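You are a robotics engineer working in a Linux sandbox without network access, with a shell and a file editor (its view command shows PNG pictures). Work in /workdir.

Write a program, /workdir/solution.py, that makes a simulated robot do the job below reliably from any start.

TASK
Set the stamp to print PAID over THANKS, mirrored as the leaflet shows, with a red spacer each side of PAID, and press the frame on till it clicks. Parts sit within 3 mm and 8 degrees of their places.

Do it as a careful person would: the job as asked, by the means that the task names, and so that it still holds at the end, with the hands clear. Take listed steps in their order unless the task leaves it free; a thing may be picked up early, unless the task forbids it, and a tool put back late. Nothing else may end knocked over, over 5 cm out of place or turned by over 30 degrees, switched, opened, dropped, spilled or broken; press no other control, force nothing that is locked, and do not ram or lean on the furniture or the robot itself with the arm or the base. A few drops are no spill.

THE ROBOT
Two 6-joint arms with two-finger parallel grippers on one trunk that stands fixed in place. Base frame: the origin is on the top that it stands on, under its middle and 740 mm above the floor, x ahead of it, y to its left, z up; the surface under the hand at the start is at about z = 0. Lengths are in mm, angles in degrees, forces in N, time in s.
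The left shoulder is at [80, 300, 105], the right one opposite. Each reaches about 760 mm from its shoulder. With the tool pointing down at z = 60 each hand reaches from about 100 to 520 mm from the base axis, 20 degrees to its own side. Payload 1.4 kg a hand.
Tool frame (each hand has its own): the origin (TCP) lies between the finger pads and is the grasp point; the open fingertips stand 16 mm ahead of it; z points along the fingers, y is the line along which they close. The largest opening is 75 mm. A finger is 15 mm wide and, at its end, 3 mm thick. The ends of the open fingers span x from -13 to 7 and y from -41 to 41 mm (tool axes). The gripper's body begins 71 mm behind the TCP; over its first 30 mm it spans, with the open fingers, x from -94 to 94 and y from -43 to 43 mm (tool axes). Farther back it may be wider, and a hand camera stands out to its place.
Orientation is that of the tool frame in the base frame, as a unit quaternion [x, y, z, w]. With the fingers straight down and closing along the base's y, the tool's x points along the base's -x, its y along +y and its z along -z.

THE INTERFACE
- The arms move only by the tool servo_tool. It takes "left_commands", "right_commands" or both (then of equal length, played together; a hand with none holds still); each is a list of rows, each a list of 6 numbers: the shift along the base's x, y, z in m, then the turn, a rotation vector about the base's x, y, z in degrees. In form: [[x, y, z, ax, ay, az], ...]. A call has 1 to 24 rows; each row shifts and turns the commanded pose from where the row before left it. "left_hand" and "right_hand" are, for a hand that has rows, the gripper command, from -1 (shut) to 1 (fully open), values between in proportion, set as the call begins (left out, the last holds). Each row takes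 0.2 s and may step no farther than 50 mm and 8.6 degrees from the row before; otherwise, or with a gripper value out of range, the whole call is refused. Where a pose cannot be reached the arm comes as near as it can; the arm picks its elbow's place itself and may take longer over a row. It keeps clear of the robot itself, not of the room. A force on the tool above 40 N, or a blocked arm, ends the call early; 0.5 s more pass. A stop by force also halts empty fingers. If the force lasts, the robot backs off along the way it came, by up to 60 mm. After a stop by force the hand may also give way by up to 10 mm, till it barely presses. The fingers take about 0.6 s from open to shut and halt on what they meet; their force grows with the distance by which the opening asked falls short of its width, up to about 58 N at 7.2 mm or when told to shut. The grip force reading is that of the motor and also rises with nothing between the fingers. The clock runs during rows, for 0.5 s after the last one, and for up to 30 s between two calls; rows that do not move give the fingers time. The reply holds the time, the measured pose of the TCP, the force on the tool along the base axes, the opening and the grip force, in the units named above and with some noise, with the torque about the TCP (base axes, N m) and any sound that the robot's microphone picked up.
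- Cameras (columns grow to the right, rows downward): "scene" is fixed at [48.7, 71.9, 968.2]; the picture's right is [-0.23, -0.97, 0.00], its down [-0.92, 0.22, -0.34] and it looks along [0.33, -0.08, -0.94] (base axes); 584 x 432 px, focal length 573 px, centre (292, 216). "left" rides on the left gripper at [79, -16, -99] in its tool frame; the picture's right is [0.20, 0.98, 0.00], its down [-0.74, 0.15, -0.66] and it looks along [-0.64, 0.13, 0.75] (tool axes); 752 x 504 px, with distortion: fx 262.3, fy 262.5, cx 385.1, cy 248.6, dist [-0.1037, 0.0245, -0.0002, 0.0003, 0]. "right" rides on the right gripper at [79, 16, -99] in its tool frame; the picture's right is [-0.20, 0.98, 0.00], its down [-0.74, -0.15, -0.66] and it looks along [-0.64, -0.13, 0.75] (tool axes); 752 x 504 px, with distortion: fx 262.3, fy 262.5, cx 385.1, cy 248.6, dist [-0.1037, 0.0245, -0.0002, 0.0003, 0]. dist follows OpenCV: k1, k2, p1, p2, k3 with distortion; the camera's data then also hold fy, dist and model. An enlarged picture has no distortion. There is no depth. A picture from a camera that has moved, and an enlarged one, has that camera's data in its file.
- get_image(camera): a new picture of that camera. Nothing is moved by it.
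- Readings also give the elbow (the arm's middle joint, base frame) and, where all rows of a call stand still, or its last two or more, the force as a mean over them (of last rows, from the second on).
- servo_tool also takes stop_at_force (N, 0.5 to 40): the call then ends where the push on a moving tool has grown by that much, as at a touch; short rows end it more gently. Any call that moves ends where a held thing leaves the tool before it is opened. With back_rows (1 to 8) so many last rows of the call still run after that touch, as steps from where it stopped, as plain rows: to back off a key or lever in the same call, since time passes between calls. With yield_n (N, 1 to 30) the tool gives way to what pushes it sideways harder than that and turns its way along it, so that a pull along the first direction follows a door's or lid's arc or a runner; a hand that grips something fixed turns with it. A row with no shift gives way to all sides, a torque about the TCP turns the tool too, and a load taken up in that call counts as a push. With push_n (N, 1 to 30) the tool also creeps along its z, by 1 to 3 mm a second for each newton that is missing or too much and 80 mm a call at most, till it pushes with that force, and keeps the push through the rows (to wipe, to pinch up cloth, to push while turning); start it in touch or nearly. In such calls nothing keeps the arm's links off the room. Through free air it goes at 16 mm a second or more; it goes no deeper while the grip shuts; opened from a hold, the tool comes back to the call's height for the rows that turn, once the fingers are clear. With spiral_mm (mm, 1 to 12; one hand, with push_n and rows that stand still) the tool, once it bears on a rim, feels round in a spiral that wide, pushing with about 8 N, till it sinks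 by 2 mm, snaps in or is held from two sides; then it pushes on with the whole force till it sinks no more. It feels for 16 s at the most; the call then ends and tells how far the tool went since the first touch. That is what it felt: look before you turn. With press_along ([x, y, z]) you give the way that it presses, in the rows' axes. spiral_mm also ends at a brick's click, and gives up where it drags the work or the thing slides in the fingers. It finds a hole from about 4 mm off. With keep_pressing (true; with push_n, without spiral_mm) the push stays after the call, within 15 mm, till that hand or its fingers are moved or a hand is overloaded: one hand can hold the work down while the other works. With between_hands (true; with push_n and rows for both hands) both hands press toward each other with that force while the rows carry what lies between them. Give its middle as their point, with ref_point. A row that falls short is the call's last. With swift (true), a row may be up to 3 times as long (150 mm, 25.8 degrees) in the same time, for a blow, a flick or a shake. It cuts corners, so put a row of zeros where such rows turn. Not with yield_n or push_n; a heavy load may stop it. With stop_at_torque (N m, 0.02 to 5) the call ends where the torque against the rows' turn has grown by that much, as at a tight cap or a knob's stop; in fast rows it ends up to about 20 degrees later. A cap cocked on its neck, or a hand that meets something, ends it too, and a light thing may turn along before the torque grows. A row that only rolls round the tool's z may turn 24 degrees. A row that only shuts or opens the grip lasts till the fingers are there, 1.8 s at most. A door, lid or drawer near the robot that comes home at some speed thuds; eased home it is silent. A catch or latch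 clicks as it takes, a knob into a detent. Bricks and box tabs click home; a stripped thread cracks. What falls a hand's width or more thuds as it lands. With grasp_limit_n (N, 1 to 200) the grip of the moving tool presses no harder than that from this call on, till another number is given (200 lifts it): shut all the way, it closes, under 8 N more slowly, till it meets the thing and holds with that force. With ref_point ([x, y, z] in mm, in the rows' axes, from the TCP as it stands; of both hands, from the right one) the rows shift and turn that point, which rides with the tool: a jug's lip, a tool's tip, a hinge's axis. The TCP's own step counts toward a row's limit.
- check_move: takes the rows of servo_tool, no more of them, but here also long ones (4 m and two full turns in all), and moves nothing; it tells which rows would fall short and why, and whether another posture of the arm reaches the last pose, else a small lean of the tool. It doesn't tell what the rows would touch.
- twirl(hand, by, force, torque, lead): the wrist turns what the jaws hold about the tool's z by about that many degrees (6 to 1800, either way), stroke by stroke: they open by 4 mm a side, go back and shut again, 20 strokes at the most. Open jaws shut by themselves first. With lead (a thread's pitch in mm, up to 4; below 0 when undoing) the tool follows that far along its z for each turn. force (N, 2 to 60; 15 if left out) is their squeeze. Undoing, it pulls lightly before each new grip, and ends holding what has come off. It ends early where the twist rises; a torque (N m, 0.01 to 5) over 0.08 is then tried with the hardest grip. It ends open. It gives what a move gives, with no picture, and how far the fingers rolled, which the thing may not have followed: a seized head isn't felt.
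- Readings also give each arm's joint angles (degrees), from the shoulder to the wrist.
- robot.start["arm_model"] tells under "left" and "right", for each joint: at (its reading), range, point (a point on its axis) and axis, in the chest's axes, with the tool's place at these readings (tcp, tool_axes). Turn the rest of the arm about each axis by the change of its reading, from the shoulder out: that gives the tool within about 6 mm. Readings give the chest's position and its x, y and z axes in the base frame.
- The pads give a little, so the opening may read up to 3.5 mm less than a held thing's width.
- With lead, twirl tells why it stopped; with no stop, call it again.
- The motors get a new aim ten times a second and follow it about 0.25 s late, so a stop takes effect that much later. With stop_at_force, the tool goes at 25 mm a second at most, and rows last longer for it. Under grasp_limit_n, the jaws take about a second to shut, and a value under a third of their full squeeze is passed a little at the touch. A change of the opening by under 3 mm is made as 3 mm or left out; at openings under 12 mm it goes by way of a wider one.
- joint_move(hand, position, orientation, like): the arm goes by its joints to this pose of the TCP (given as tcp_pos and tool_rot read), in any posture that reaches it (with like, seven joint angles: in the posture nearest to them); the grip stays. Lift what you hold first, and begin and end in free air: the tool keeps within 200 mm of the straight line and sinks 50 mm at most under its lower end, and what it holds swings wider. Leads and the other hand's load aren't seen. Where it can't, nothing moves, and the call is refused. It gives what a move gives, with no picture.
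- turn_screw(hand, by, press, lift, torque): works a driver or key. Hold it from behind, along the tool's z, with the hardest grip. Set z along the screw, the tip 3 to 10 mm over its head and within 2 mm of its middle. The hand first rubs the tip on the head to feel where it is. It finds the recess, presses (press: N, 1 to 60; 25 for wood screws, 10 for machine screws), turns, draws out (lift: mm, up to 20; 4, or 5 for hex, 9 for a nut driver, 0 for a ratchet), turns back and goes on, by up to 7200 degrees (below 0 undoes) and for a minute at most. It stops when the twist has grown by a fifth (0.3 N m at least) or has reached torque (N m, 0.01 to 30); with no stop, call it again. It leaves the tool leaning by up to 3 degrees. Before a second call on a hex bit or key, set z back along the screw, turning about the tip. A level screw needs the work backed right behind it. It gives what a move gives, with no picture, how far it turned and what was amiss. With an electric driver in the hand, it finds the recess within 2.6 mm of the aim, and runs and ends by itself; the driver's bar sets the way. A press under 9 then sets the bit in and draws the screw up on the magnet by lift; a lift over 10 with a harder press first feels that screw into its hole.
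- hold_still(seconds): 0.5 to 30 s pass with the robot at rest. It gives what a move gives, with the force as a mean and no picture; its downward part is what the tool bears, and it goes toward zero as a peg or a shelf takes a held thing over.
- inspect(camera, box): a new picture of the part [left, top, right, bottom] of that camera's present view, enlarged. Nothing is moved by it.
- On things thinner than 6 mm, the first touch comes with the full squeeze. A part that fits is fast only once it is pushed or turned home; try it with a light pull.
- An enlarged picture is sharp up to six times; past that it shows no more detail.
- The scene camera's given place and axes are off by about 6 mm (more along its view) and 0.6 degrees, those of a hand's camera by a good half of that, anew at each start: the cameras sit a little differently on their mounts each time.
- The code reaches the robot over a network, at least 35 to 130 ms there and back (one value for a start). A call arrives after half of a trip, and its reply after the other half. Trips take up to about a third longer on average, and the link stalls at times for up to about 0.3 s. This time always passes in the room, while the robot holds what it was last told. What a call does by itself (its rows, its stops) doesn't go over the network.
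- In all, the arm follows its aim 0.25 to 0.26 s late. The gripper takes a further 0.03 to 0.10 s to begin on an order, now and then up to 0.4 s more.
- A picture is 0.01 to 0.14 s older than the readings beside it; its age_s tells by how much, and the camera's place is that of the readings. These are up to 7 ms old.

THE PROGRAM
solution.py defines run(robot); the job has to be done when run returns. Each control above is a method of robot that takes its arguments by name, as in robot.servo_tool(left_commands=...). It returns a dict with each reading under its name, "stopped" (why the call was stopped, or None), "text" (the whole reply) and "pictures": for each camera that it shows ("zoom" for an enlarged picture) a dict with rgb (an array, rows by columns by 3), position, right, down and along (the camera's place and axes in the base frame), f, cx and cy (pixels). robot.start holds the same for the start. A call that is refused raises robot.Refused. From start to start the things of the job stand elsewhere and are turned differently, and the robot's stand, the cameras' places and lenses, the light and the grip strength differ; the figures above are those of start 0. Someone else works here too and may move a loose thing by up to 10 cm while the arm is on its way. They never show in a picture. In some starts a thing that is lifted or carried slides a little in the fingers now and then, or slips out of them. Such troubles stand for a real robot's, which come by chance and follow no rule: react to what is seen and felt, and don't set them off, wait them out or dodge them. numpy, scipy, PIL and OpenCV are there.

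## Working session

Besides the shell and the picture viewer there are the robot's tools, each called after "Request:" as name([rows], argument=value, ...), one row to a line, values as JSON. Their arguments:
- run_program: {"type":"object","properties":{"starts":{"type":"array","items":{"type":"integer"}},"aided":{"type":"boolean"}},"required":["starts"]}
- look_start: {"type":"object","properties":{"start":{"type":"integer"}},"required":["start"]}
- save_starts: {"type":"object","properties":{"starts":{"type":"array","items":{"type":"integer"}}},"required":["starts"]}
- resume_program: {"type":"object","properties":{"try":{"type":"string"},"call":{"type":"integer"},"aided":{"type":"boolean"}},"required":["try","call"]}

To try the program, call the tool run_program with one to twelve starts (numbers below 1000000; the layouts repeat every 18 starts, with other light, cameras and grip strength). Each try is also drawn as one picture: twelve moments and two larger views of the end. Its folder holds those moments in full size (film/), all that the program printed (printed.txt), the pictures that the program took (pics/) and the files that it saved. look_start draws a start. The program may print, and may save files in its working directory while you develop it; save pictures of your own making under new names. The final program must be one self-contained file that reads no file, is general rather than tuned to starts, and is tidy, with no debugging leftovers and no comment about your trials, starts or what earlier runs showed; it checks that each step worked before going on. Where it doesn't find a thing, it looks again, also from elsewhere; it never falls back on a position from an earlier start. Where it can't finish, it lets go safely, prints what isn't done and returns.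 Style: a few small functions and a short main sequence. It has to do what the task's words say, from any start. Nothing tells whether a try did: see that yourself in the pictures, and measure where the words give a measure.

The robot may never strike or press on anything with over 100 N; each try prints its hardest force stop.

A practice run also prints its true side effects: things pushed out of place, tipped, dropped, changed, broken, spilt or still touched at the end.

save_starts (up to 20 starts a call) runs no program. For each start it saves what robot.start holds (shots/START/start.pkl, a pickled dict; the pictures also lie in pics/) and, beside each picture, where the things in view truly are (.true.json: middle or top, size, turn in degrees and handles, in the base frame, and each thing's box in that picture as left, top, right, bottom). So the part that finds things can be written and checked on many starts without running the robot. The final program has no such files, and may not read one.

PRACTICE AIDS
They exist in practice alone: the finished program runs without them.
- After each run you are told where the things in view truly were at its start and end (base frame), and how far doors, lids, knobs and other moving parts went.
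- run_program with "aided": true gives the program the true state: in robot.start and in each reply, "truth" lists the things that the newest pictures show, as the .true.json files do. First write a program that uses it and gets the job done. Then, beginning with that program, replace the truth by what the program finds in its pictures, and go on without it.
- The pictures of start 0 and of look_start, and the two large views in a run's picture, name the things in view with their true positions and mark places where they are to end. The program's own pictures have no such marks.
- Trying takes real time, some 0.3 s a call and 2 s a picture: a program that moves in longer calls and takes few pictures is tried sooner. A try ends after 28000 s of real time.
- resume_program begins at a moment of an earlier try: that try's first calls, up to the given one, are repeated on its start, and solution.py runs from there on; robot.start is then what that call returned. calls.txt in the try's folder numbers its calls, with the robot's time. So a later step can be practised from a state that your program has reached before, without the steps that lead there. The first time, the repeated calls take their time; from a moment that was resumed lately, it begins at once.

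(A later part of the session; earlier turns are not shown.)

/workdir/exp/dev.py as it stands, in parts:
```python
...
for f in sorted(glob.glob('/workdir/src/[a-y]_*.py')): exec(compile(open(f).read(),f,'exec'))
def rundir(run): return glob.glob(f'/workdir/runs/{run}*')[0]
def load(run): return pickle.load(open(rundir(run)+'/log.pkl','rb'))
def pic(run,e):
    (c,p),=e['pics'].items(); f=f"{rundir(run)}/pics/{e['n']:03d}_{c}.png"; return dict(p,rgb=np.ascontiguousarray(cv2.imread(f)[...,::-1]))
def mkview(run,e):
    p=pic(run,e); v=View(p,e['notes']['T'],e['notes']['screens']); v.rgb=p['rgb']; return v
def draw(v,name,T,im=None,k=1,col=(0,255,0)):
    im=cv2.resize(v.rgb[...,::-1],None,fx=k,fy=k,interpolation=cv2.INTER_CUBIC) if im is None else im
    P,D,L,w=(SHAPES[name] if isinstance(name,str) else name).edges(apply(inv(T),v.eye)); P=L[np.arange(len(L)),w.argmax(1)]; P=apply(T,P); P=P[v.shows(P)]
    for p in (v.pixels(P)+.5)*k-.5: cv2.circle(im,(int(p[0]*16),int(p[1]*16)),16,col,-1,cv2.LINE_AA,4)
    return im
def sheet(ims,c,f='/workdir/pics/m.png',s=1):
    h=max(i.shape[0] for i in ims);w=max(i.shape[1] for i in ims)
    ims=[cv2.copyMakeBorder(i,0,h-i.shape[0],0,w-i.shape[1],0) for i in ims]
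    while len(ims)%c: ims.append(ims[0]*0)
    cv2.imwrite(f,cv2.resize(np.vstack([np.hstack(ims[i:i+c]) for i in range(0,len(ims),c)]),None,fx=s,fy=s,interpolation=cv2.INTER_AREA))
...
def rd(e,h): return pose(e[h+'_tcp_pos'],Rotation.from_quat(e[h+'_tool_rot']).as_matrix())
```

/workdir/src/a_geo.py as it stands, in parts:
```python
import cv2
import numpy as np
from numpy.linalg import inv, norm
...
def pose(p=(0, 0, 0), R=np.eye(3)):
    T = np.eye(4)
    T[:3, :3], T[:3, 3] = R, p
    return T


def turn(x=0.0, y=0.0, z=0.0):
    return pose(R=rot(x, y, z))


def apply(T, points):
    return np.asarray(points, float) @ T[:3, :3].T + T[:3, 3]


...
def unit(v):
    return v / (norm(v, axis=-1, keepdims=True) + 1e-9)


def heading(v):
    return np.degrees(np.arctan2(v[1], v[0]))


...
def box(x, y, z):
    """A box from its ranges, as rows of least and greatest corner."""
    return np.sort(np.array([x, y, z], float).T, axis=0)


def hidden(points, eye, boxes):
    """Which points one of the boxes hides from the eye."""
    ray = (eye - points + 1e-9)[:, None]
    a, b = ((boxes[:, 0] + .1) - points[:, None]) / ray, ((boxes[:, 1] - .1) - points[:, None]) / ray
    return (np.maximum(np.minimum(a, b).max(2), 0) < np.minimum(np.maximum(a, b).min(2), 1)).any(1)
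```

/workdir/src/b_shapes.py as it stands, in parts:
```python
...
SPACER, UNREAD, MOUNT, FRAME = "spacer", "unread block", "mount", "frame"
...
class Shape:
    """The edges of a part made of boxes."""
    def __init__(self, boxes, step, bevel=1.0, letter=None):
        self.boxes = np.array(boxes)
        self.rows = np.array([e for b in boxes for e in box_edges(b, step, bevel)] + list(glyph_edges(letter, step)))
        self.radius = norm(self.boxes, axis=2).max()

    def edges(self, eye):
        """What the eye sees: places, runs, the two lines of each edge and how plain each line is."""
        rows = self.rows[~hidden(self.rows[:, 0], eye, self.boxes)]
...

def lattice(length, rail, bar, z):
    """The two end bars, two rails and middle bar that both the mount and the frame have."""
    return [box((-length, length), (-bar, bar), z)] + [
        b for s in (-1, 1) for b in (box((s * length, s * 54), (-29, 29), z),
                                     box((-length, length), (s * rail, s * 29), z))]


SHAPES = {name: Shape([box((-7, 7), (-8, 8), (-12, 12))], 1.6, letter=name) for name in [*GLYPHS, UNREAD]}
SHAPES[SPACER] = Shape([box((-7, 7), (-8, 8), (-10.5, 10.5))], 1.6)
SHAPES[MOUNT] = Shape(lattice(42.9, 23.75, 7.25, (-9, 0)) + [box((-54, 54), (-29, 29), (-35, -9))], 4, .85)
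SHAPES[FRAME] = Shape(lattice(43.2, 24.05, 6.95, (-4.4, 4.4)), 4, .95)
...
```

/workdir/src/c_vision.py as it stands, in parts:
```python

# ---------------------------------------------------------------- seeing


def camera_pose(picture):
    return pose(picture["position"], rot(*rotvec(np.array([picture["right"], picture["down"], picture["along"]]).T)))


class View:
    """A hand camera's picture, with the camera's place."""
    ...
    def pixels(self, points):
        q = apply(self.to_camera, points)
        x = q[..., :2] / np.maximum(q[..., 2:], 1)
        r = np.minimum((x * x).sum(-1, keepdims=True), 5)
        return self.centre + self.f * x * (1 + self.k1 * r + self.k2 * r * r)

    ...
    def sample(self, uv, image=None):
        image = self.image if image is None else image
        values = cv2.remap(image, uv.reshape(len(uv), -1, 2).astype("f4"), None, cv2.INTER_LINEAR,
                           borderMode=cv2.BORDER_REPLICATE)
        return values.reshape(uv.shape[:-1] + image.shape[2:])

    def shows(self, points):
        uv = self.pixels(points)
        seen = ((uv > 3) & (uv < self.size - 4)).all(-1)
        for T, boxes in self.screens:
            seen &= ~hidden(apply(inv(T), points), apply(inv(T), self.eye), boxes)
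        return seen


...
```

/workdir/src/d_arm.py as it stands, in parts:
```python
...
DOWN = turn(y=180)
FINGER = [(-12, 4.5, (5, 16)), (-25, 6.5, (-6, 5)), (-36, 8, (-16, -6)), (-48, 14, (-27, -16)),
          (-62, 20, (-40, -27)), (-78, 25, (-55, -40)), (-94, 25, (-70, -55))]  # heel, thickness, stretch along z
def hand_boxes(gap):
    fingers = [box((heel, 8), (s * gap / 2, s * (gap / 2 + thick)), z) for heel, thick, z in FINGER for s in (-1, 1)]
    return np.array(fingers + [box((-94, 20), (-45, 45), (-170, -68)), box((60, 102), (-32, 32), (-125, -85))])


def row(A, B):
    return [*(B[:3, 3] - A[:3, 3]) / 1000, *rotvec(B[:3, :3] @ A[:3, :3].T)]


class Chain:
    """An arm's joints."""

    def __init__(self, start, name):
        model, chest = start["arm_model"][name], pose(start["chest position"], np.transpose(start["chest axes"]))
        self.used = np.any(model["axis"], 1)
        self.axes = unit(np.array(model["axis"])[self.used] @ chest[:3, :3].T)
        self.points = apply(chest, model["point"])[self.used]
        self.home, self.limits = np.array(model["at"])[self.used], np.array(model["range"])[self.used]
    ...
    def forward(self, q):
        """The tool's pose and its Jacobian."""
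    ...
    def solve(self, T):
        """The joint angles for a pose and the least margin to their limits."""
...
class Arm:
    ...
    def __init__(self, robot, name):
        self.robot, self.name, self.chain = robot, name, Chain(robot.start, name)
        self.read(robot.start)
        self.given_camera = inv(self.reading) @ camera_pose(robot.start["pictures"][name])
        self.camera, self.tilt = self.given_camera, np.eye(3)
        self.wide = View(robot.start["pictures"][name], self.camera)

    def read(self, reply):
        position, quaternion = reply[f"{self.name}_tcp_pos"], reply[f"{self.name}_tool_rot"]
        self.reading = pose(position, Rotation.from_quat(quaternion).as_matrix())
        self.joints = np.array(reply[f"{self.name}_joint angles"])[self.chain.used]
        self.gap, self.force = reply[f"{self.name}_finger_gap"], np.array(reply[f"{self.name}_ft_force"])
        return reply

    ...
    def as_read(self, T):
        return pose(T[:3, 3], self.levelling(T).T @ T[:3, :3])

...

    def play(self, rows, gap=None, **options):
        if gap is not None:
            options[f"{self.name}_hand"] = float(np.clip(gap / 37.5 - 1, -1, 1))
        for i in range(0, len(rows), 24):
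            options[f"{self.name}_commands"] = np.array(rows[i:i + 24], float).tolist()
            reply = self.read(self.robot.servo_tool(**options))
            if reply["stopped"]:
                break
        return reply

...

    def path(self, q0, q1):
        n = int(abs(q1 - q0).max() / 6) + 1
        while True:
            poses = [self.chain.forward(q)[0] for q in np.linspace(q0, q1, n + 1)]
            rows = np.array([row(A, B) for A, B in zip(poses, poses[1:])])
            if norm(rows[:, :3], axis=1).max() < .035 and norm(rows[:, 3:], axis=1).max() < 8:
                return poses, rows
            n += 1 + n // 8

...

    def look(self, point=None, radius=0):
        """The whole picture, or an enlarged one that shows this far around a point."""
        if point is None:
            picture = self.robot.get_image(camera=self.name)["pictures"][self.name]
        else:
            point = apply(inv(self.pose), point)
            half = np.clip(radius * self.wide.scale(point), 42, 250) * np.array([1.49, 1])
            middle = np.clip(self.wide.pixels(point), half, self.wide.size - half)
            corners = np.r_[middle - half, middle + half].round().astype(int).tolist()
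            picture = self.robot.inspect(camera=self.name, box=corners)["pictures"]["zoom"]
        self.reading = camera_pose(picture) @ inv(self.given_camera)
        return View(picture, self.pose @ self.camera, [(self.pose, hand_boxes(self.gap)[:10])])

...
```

View /workdir/runs/011_start9/film.png

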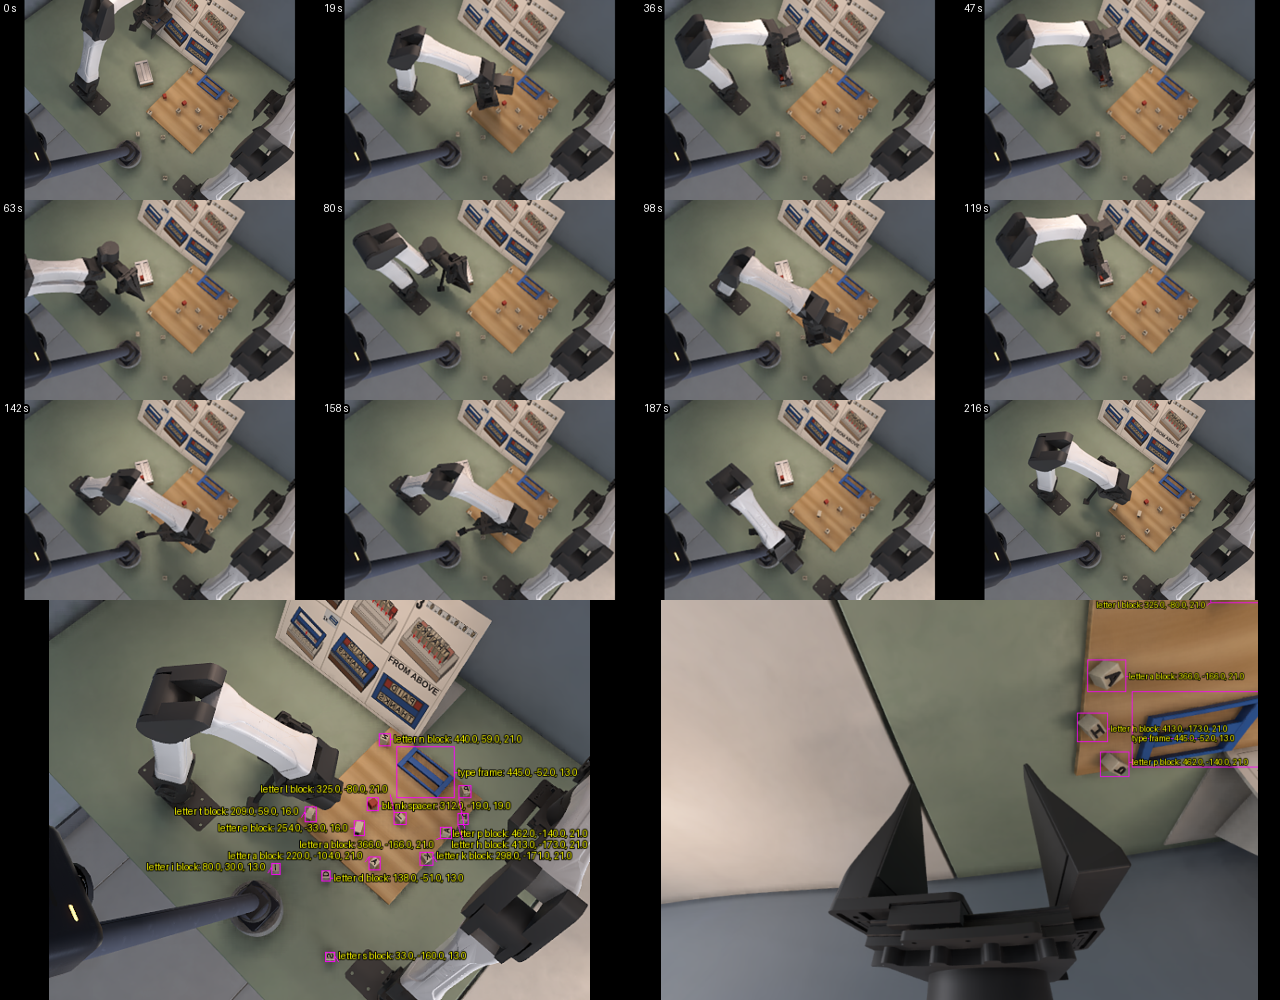

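```bash
cd /workdir/exp; cat > show.py <<'E'
# show.py run n1 n2 ... : pictures with noted fits
from dev import *
run=sys.argv[1]; L=load(run); a=sys.argv[2:]; s=.5; c=4
ns=[]
for x in a:
    if x.startswith('s='): s=float(x[2:])
    elif x.startswith('c='): c=int(x[2:])
    elif '-' in x: lo,hi=map(int,x.split('-')); ns+=[e['n'] for e in L[lo:hi+1] if 'T' in e.get('notes',{})]
    else: ns.append(int(x))
ims=[]
for n in ns:
    e=L[n]; v=mkview(run,e); im=np.ascontiguousarray(v.rgb[...,::-1]); txt=str(n)
    for k,val in e['notes'].items():
        if k.startswith('fit'): im=draw(v,k[3:].rstrip('0123456789'),val[0],im); txt+=f' {k[3:9]} {val[1]:.2f}'
    cv2.putText(im,txt,(5,28),0,.9,(0,255,255),2); ims.append(im)
sheet(ims,min(c,len(ims)),s=s)
E
python show.py 011 9-56 s=.45
```

```text
[ WARN:0@0.524] global loadsave.cpp:275 findDecoder imread_('/workdir/runs/011_start9/pics/010_zoom.png'): can't open/read file: check file path/integrity
Traceback (most recent call last):
  File "/workdir/exp/show.py", line 12, in <module>
    e=L[n]; v=mkview(run,e); im=np.ascontiguousarray(v.rgb[...,::-1]); txt=str(n)
              ~~~~~~^^^^^^^
  File "/workdir/exp/dev.py", line 10, in mkview
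    p=pic(run,e); v=View(p,e['notes']['T'],e['notes']['screens']); v.rgb=p['rgb']; return v
  File "/workdir/exp/dev.py", line 8, in pic
    (c,p),=e['pics'].items(); f=f"{rundir(run)}/pics/{e['n']:03d}_{c}.png"; return dict(p,rgb=np.ascontiguousarray(cv2.imread(f)[...,::-1]))
                                                                                                                   ~~~~~~~~~~~~~^^^^^^^^^^
TypeError: 'NoneType' object is not subscriptable
```

View /workdir/pics/m.png

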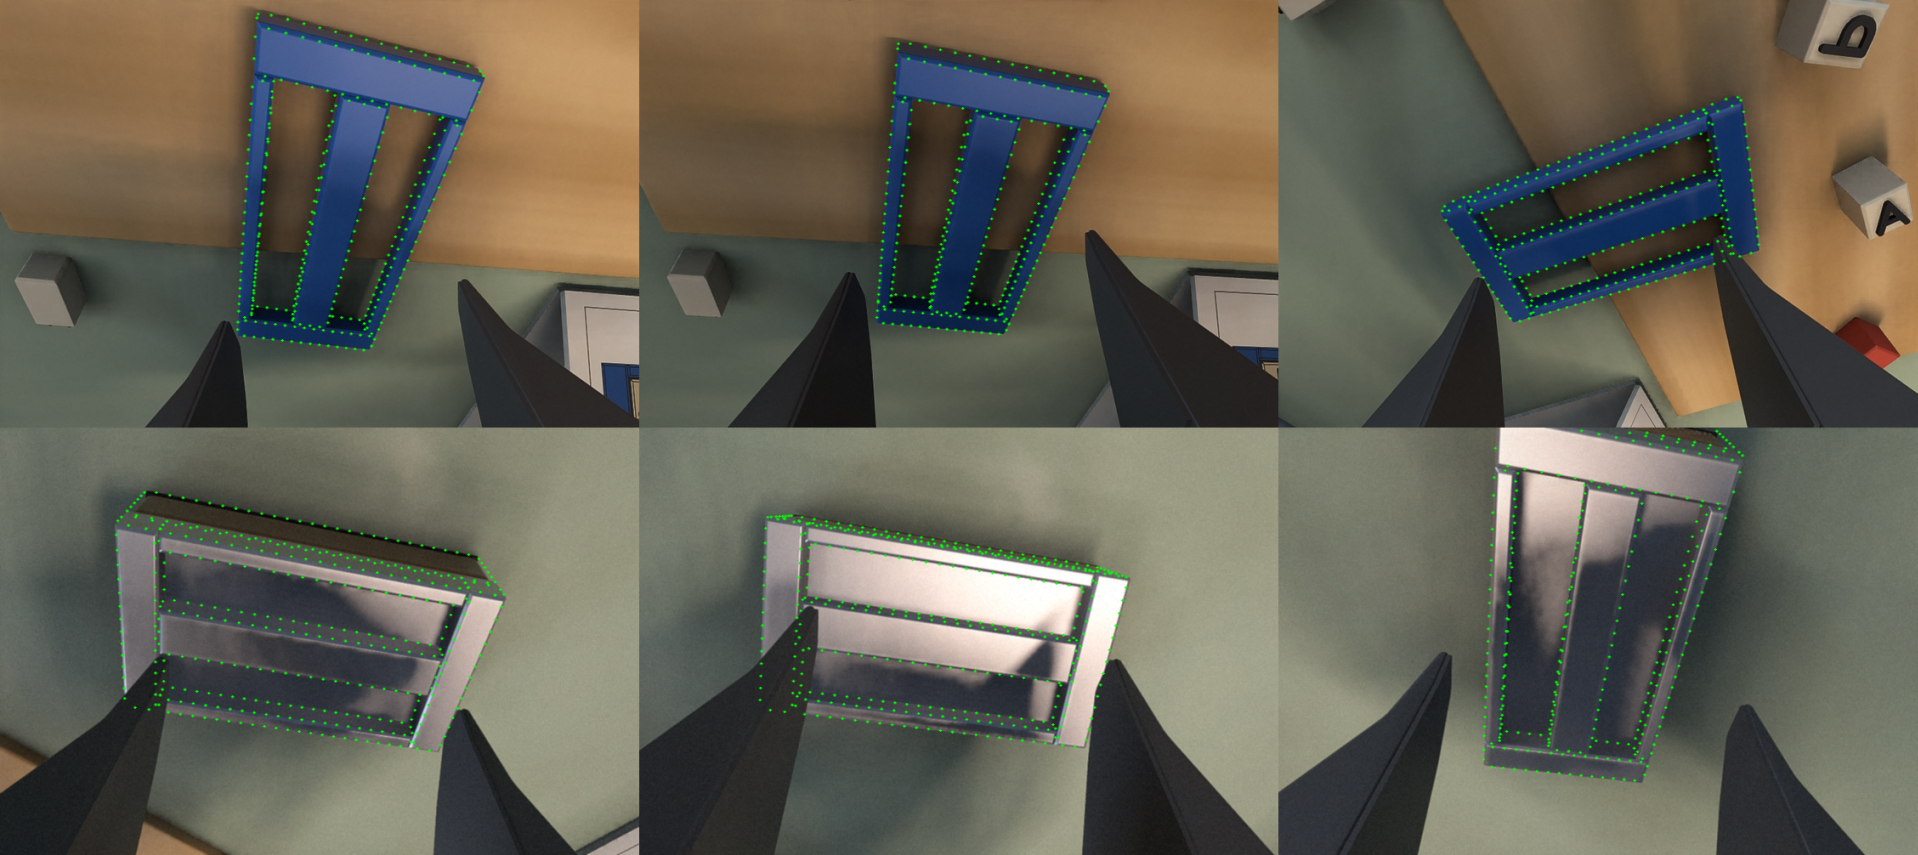

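```bash
cd /workdir; ls runs/011_start9/pics/*.png | wc -l; ls runs/011_start9/pics/ | grep png | head -30 | tr '\n' ' '; head -14 runs/011_start9/calls.txt | cut -c1-120; cd exp; python -c "
from dev import *
L=load('011'); print([e['n'] for e in L if e['pics']][:30], sum(bool(e['pics']) for e in L))"; du -sh ../runs; df -h /workdir
```

```text
118
000_left.png 000_right.png 000_scene.png 002_zoom.png 004_zoom.png 006_zoom.png 009_zoom.png 012_zoom.png 014_zoom.png 016_zoom.png 019_zoom.png 021_zoom.png 023_zoom.png 027_zoom.png 031_zoom.png 033_zoom.png 035_zoom.png 037_zoom.png 038_zoom.png 041_zoom.png 043_zoom.png 045_zoom.png 047_zoom.png 050_zoom.png 052_zoom.png 054_zoom.png 056_zoom.png 060_zoom.png 063_zoom.png 065_zoom.png 1 0.8 s servo_tool
2 1.0 s inspect
3 2.9 s servo_tool
4 3.0 s inspect
5 4.9 s servo_tool
6 5.1 s inspect
7 9.2 s servo_tool
8 9.4 s inspect
9 13.2 s servo_tool
10 13.4 s inspect
11 16.8 s servo_tool
12 17.0 s inspect
13 17.9 s servo_tool
14 18.0 s inspect
[0, 2, 4, 6, 8, 10, 12, 14, 16, 18, 20, 23, 26, 28, 30, 32, 33, 35, 37, 39, 41, 43, 45, 47, 49, 52, 54, 56, 58, 60] 116
699M	../runs
Filesystem      Size  Used Avail Use% Mounted on
/dev/vda        252G  2.2G   79G   3% /
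```

```bash
cd /workdir/exp; python - <<'E'
s=open('dev.py').read()
s=s.replace('''def load(run): return pickle.load(open(rundir(run)+'/log.pkl','rb'))''','''def load(run):
    L=pickle.load(open(rundir(run)+'/log.pkl','rb'))
    F=sorted([f for f in glob.glob(rundir(run)+'/pics/*.png') if '/000_' not in f],key=lambda f:int(f.split('/')[-1].split('_')[0]))
    for e,f in zip([e for e in L[1:] if e['pics']],F): e['file']=f
    return L''').replace('''f=f"{rundir(run)}/pics/{e['n']:03d}_{c}.png"''',"f=e['file']")
open('dev.py','w').write(s)
E
python show.py 011 9-56 s=.45
```

```text
(no output)
```

View /workdir/pics/m.png

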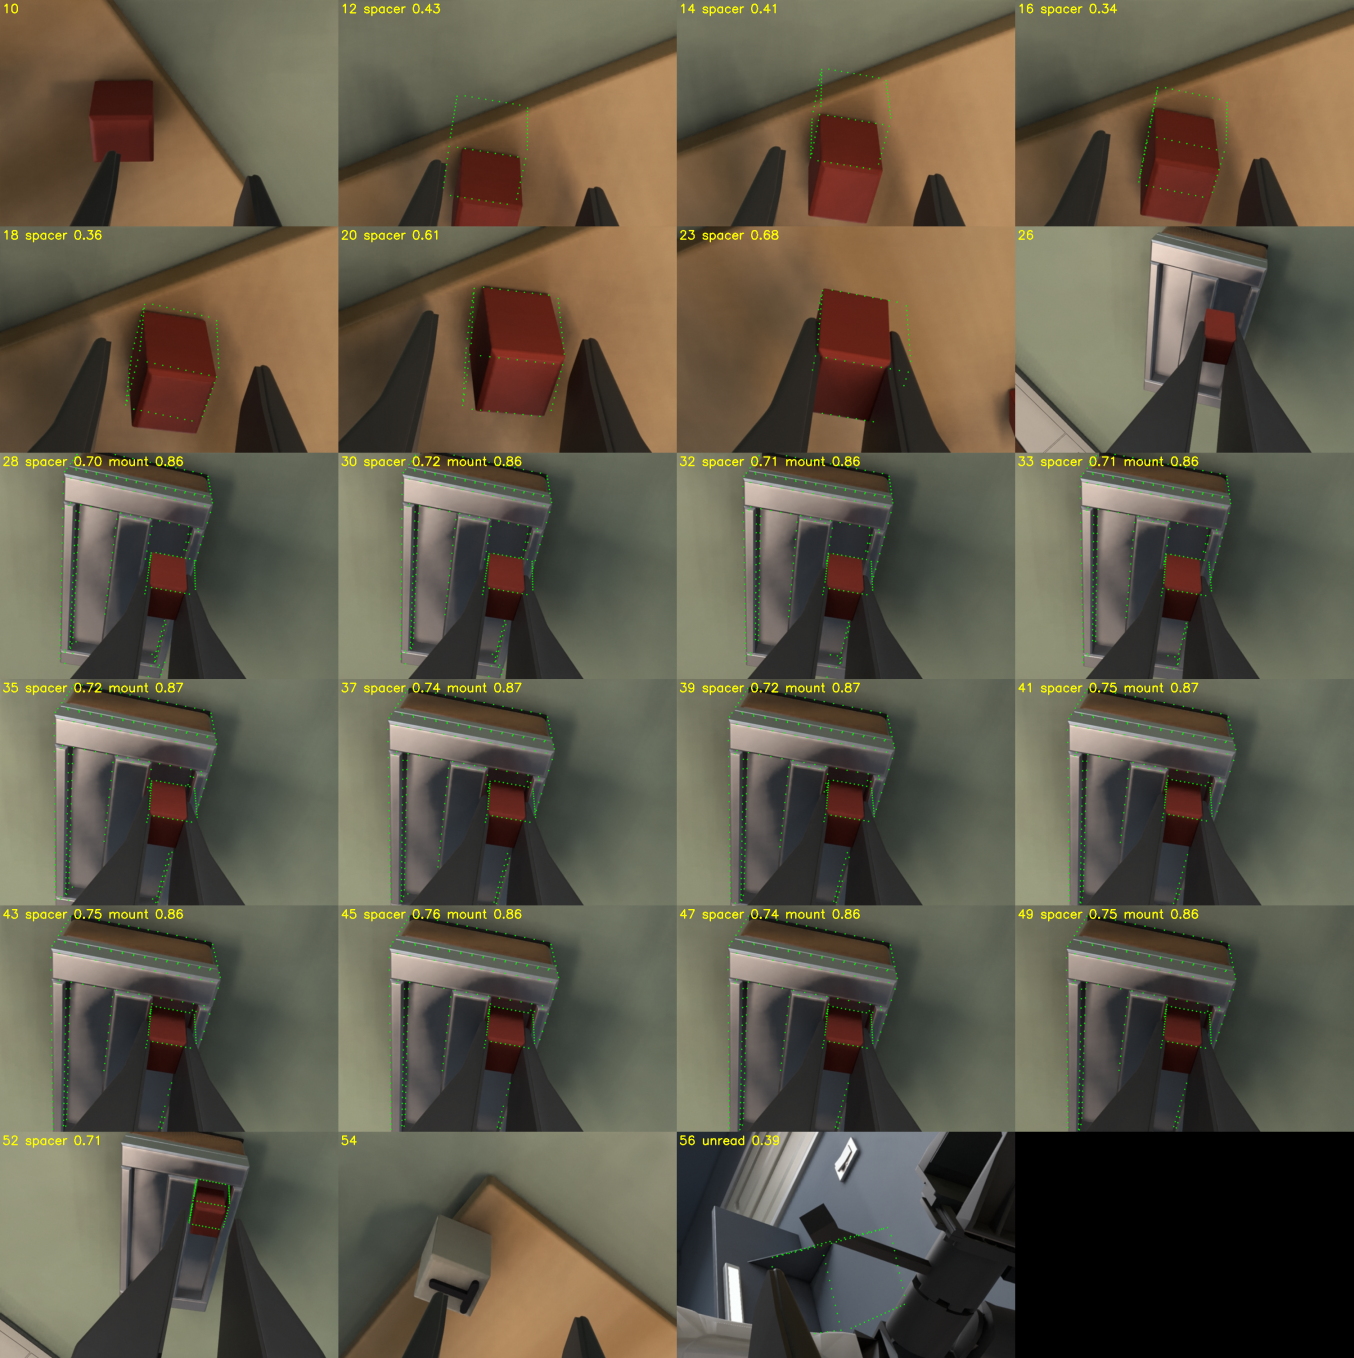

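```bash
cd /workdir; cat > src/e_ground.py <<'E'


# ---------------------------------------------------------------- the table from above

CELL = 2
TABLE = np.stack(np.meshgrid(np.arange(-250, 750, CELL), np.arange(-550, 550, CELL), [10], indexing="ij"), -1)[:, :, 0]


def disc(radius):
    return cv2.getStructuringElement(cv2.MORPH_ELLIPSE, (int(radius / CELL) * 2 + 1,) * 2)


def morph(mask, operation, radius):
    return cv2.morphologyEx(mask.astype("u1"), operation, disc(radius)) > 0


def room(mask):
    """How far each cell is from the mask's edge."""
    return CELL * cv2.distanceTransform(mask.astype("u1"), cv2.DIST_L2, 5)


def patches(mask):
    """The connected parts of a mask, each as a mask."""
    count, labels = cv2.connectedComponents(mask.astype("u1"))
    return (labels == i for i in range(1, count))


class Overhead:
    """A view laid flat on the table, sorted by colour into ground (table or board) and things."""

    def __init__(self, view):
        rays = unit(TABLE - view.eye)
        self.steep = -rays[..., 2]
        self.seen = (self.steep > .48) & (rays @ view.T[:3, 2] > .45)
        self.seen[self.seen] = view.shows(TABLE[self.seen])
        self.seen = morph(self.seen, cv2.MORPH_ERODE, 4)
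        _, pink, self.warmth = cv2.split(view.sample(view.pixels(TABLE.astype("f4"))))
        tint = pink / 3 - .12 * self.warmth
        values = np.sort(tint[self.seen])
        third = len(values) // 3
        usual = values[third // 2 + (values[third:] - values[:-third]).argmin()]
        self.tint = tint - usual
        self.blue = self.seen & (self.warmth < np.percentile(self.warmth[self.seen & (self.tint < .02)], 20) - .5)
        self.things = morph(self.seen & (self.tint > .04) & ~self.blue, cv2.MORPH_CLOSE, 2)
        self.ground = self.seen & ~self.things & ~self.blue

    def blocks(self):
        """The middles of block-sized spots, and whether each is red."""
        small = self.things & ~morph(morph(self.things, cv2.MORPH_OPEN, 17), cv2.MORPH_DILATE, 4)
        return [(TABLE[patch].mean(0), np.median(self.tint[patch]) > .17)
                for patch in patches(morph(small, cv2.MORPH_OPEN, 4))
                if 130 < patch.sum() * CELL ** 2 < 1500 and self.ground[morph(patch, cv2.MORPH_DILATE, 6) & ~patch].mean() > .55]
E
cd exp; cat > b1.py <<'E'
from dev import *
def old(run): return pickle.load(open(rundir(run)+'/log.pkl','rb'))
shift=pickle.load(open('camshift.pkl','rb'))
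ims=[]
for s in map(int,sys.argv[1:]):
    L=old(f'007_start{s}/'); E=[e for e in L if e['kind']=='img']
    print(s,len(E),[e['cam'] for e in E])
    for e in E[:4]:
        h=e['cam']; p=dict(e['pics'][h]); p['rgb']=np.ascontiguousarray(cv2.imdecode(p['rgb'],1)[...,::-1])
        G=rd(e['state'],h); v=View(p,pose(G[:3,:3]@shift[s,h])@camera_pose(p),[(G,hand_boxes(75))])
        t=time.time(); o=Overhead(v); t1=time.time(); B=o.blocks(); print(t1-t,time.time()-t1,len(B))
        im=v.sample(v.pixels(TABLE),p['rgb'][...,::-1].copy())*o.seen[...,None]; im2=im.copy()
        im2[o.things]=(255,255,255); im2[o.blue]=(255,0,0)
        for c,red in B: cv2.circle(im2,(int((c[1]+550)/2),int((c[0]+250)/2)),12,(0,0,255) if red else (0,255,0),1)
        ims+=[im[::-1,::-1][30:430,30:450],im2[::-1,::-1][30:430,30:450]]
sheet(ims,4,s=.9)
E
python b1.py 5 12
```

```text
Traceback (most recent call last):
  File "/workdir/exp/b1.py", line 6, in <module>
    L=old(f'007_start{s}/'); E=[e for e in L if e['kind']=='img']
  File "/workdir/exp/b1.py", line 2, in old
    def old(run): return pickle.load(open(rundir(run)+'/log.pkl','rb'))
                                     ~~~~^^^^^^^^^^^^^^^^^^^^^^^^^^^^^
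FileNotFoundError: [Errno 2] No such file or directory: '/workdir/runs/007_start5/film/log.pkl'
```

View /workdir/pics/m.png

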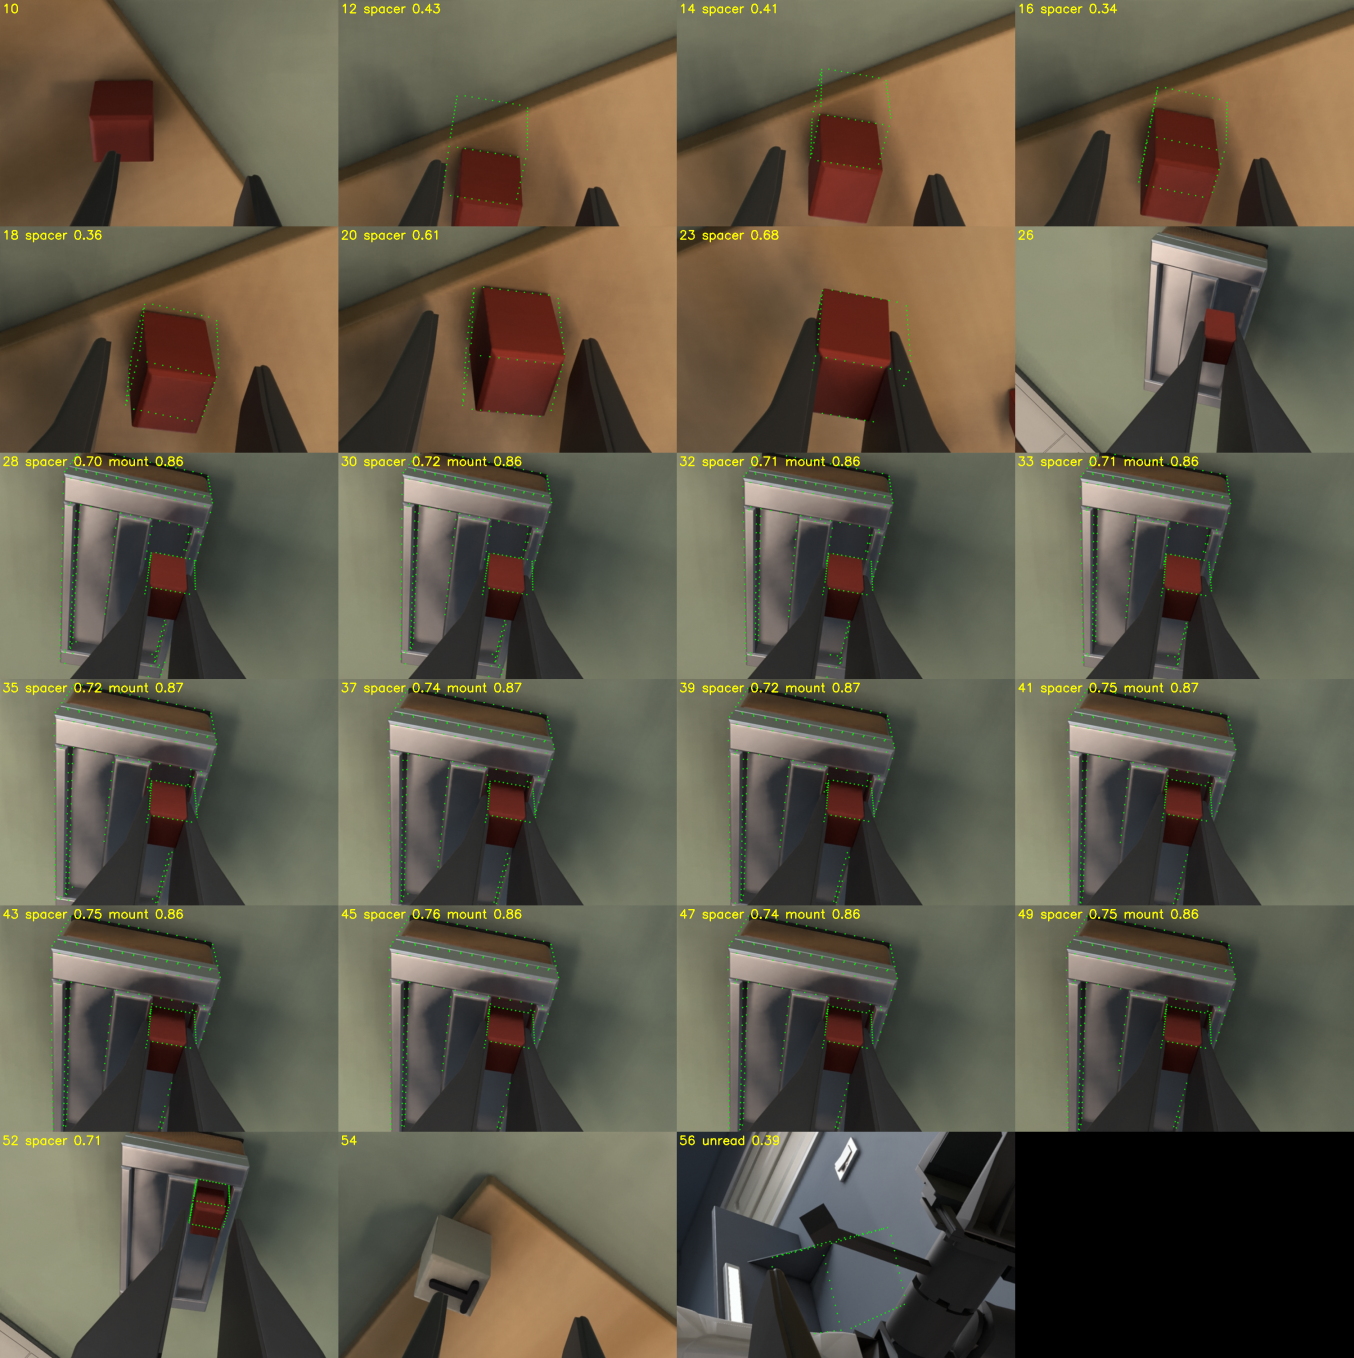

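```bash
cd /workdir/exp; python - <<'E'
s=open('dev.py').read()
s=s.replace("def rundir(run): return glob.glob(f'/workdir/runs/{run}*')[0]","import os\nif os.path.exists('/workdir/pics/m.png'): os.remove('/workdir/pics/m.png')\ndef rundir(run):\n    a,_,b=str(run).partition(':'); return glob.glob(f'/workdir/runs/{int(a):03d}_start{b or \"*\"}')[0]")
open('dev.py','w').write(s)
E
sed -i "s|f'007_start{s}/'|f'7:{s}'|" b1.py; python b1.py 5 12
```

```text
5 4 ['left', 'left', 'left', 'left']Traceback (most recent call last):
  File "/workdir/exp/b1.py", line 11, in <module>
    t=time.time(); o=Overhead(v); t1=time.time(); B=o.blocks(); print(t1-t,time.time()-t1,len(B))
                     ~~~~~~~~^^^
  File "/workdir/src/e_ground.py", line 41, in __init__
    usual = values[third // 2 + (values[third:] - values[:-third]).argmin()]
                                ~~~~~~~~~~~~~~~~~~~~~~~~~~~~~~~~~~~~~~~~~^^
ValueError: attempt to get argmin of an empty sequence
```

View /workdir/pics/m.png

```text
The path /workdir/pics/m.png does not exist. Please provide a valid path.
```

```bash
cd /workdir/exp; sed -i "s|hand_boxes(75))|hand_boxes(75)[:-1])|" b1.py; sed -i 's/hand_boxes(self.gap)\[:10\]/hand_boxes(self.gap)[:-1]/' ../src/d_arm.py; python b1.py 5 12
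```

```text
5 4 ['left', 'left', 'left', 'left']
0.21774816513061523 0.009928703308105469 1
0.2026972770690918 0.014603376388549805 6
0.18517613410949707 0.01754450798034668 8
0.18655085563659668 0.011425495147705078 5
12 4 ['left', 'left', 'left', 'left']
0.174560546875 0.005503654479980469 1
0.2019951343536377 0.010693073272705078 6
0.1907036304473877 0.0164337158203125 10
0.2097480297088623 0.012067556381225586 4
```

View /workdir/pics/m.png

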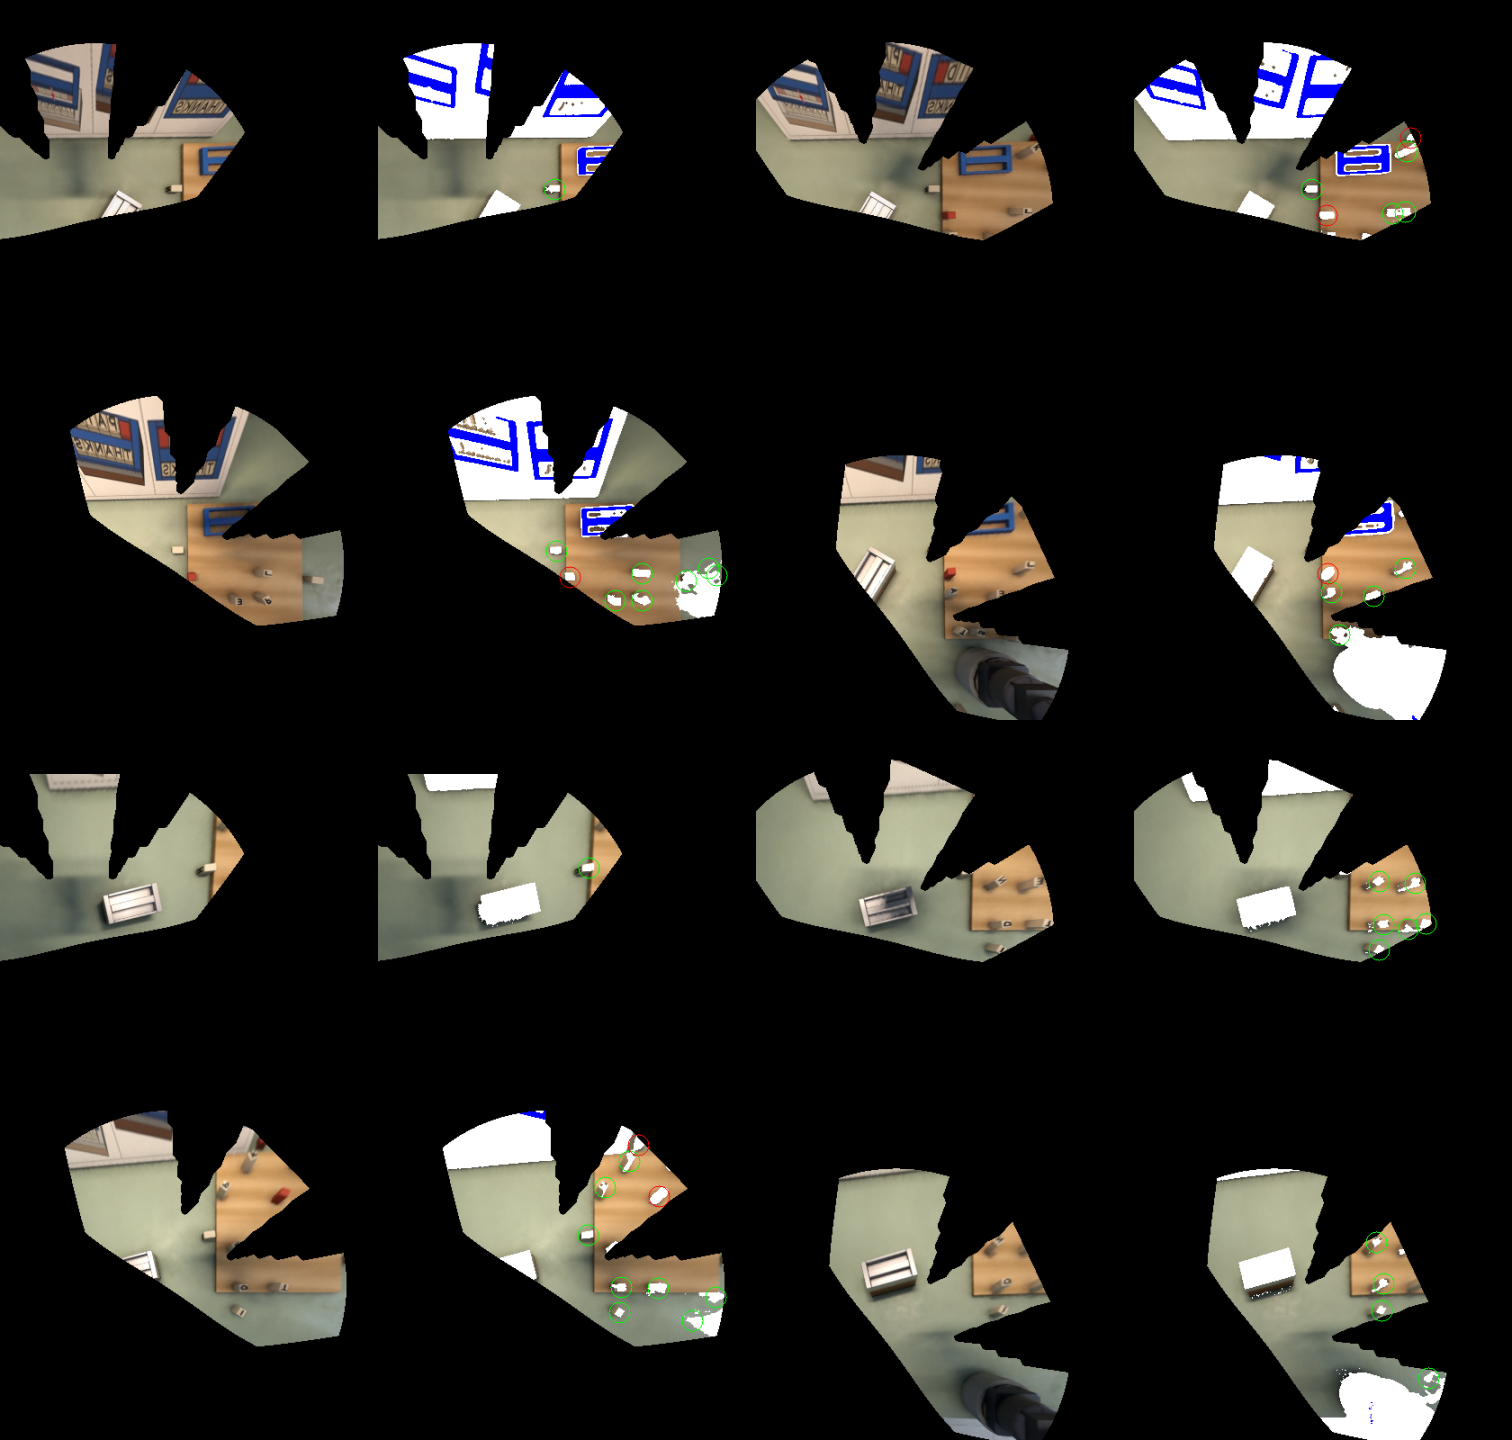

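```bash
cd /workdir; python - <<'E'
s=open('src/d_arm.py').read()
a=s.index('FINGER = ['); b=s.index('def row(')
s=s[:a]+'''TIP = np.array([1, 0, 15.5])  # the middle of the fingers' ends


@lru_cache(maxsize=None)
def hand_boxes(gap):
    """Slices of the fingers, the gripper's body and the camera."""
    fingers = [box((z - 22, 8), (s * gap / 2, s * (gap / 2 + np.interp(z, (-50, -14, 12), (25, 7.5, 4)))), (z - 4, z + 4))
               for z in range(12, -70, -8) for s in (-1, 1)]
    return np.array(fingers + [box((-94, 20), (-45, 45), (-170, -68)), box((60, 102), (-32, 32), (-125, -85))])


@lru_cache(maxsize=None)
def hand_points(gap):
    return np.vstack([lattice_points(corners, 9) for corners in hand_boxes(gap)])


'''+s[b:]
a=s.index('    def path('); b=s.index('    def look(')
s=s[:a]+'''    def reaches(self, *poses):
        return all(self.chain.solve(self.as_read(T))[1] > 2 for T in poses)

    def path(self, *poses):
        """Poses, a row apart, on the way by the joints from where the arm stands through these."""
        corners, way = [self.joints] + [self.chain.solve(self.as_read(T))[0] for T in poses], []
        for a, b in zip(corners, corners[1:]):
            for n in range(int(abs(b - a).max() / 6) + 1, 200):
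                leg = [self.chain.forward(q)[0] for q in np.linspace(a, b, n + 1)]
                if (norm(rows(leg).reshape(n, 2, 3), axis=2) < (.035, 8)).all():
                    break
            way += leg[bool(way):]
        return way

    def allows(self, *poses):
        """Whether the robot can go through these poses and keep clear of itself."""
        way = self.path(*poses)
        way = [way[i] for i in np.unique(np.linspace(0, len(way) - 1, 25).round().astype(int))]
        return "fall short" not in self.robot.check_move(**{f"{self.name}_commands": rows(way).tolist()})["text"]

    def polar(self, radius, bearing, height, lean=0, roll=0):
        """A pose about the arm's foot. The bearing counts toward the other arm, the lean is outward."""
        return (pose(self.foot) @ turn(z=bearing * self.inward) @ pose((radius, 0, height)) @ turn(y=-lean)
                @ turn(z=roll) @ DOWN)

    def place_of(self, point):
        """The radius and bearing of a point."""
        return norm((point - self.foot)[:2]), heading(point - self.foot) * self.inward

'''+s[b:]
s=s.replace('''class Chain:''','''def rows(poses):
    return np.array([row(A, B) for A, B in zip(poses, poses[1:])])


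class Chain:''')
s=s.replace("def play(self, rows, gap","def play(self, steps, gap").replace("range(0, len(rows), 24)","range(0, len(steps), 24)").replace("np.array(rows[i:i + 24], float)","np.array(steps[i:i + 24], float)")
s=s.replace('''        self.read(robot.start)
''','''        self.foot, self.inward = self.chain.points[0] * [1, 1, 0], -np.sign(self.chain.points[0, 1])
        self.load = None  # what it holds, posed in the tool's axes
        self.read(robot.start)
''')
s=s.replace('''        return View(picture, self.pose @ self.camera, [(self.pose, hand_boxes(self.gap)[:-1])])''','''        screens = [(self.pose, hand_boxes(round(self.gap))[:-1])]
        if self.load:
            screens.append((self.pose @ self.load.T, self.load.shape.boxes))
        return View(picture, self.pose @ self.camera, screens)''')
open('src/d_arm.py','w').write(s)
s=open('src/a_geo.py').read()
s=s.replace("import cv2\n","from functools import lru_cache\nfrom itertools import product\n\nimport cv2\n")
s=s.replace('''def hidden(''','''def lattice_points(corners, pitch):
    """Points on a box's faces, at most this far apart."""
    points = np.array(list(product(*(np.linspace(a, b, int((b - a) / pitch) + 2) for a, b in corners.T))))
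    return points[(points[:, None] == corners).any((1, 2))]


def hidden(''')
s=s.replace('''def apply(T''','''def raised(T, height):
    return pose((0, 0, height)) @ T


def apply(T''')
open('src/a_geo.py','w').write(s)
s=open('src/b_shapes.py').read()
s=s.replace("def lattice(length","def bars(length").replace("Shape(lattice(","Shape(bars(")
s=s.replace('''        self.radius = norm(self.boxes, axis=2).max()
''','''        self.radius = norm(self.boxes, axis=2).max()
        self.size = np.ptp(self.boxes, (0, 1))
        self.points = lattice_points(np.array([self.boxes.min((0, 1)), self.boxes.max((0, 1))]), 9)
''')
s=s.replace('''

# ---------------------------------------------------------------- seeing
''','')
s+='''

class Thing:
    """A part and its pose."""

    def __init__(self, name, T):
        self.name, self.T = name, T

    shape = property(lambda self: SHAPES[self.name or UNREAD])
    place = property(lambda self: self.T[:3, 3])
    points = property(lambda self: apply(self.T, self.shape.points))
    foot = property(lambda self: self.points[:, 2].min())
    upright = property(lambda self: self.T[2, 2] > .9)

    def likenesses(self):
        """The poses in which it looks the same."""
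        flips = [turn(), turn(x=180)] if self.name == SPACER else [turn()]
        turns = [turn(), turn(z=180)] if self.name in (*"HINS", SPACER, FRAME, MOUNT, UNREAD) else [turn()]
        return [self.T @ flip @ half for flip in flips for half in turns]
''' if 'class Thing' not in s else ''
open('src/b_shapes.py','w').write(s)
E
head -12 src/c_vision.py; tail -25 src/b_shapes.py | head -8
```

```text
# ---------------------------------------------------------------- seeing


def camera_pose(picture):
    return pose(picture["position"], rot(*rotvec(np.array([picture["right"], picture["down"], picture["along"]]).T)))


class View:
    """A hand camera's picture, with the camera's place."""

    def __init__(self, picture, T, screens=()):
SHAPES[SPACER] = Shape([box((-7, 7), (-8, 8), (-10.5, 10.5))], 1.6)
SHAPES[MOUNT] = Shape(bars(42.9, 23.75, 7.25, (-9, 0)) + [box((-54, 54), (-29, 29), (-35, -9))], 4, .85)
SHAPES[FRAME] = Shape(bars(43.2, 24.05, 6.95, (-4.4, 4.4)), 4, .95)
GRID = np.stack(np.meshgrid(np.arange(-9, 9.1, .5), np.arange(-9, 9.1, .5), [13]), -1)[:, :, 0]
TEMPLATES = {name: np.clip(1.7 - stroke_distance(GRID[5:-5, 6:-6], name), 0, 1).astype("f4") for name in GLYPHS}
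```

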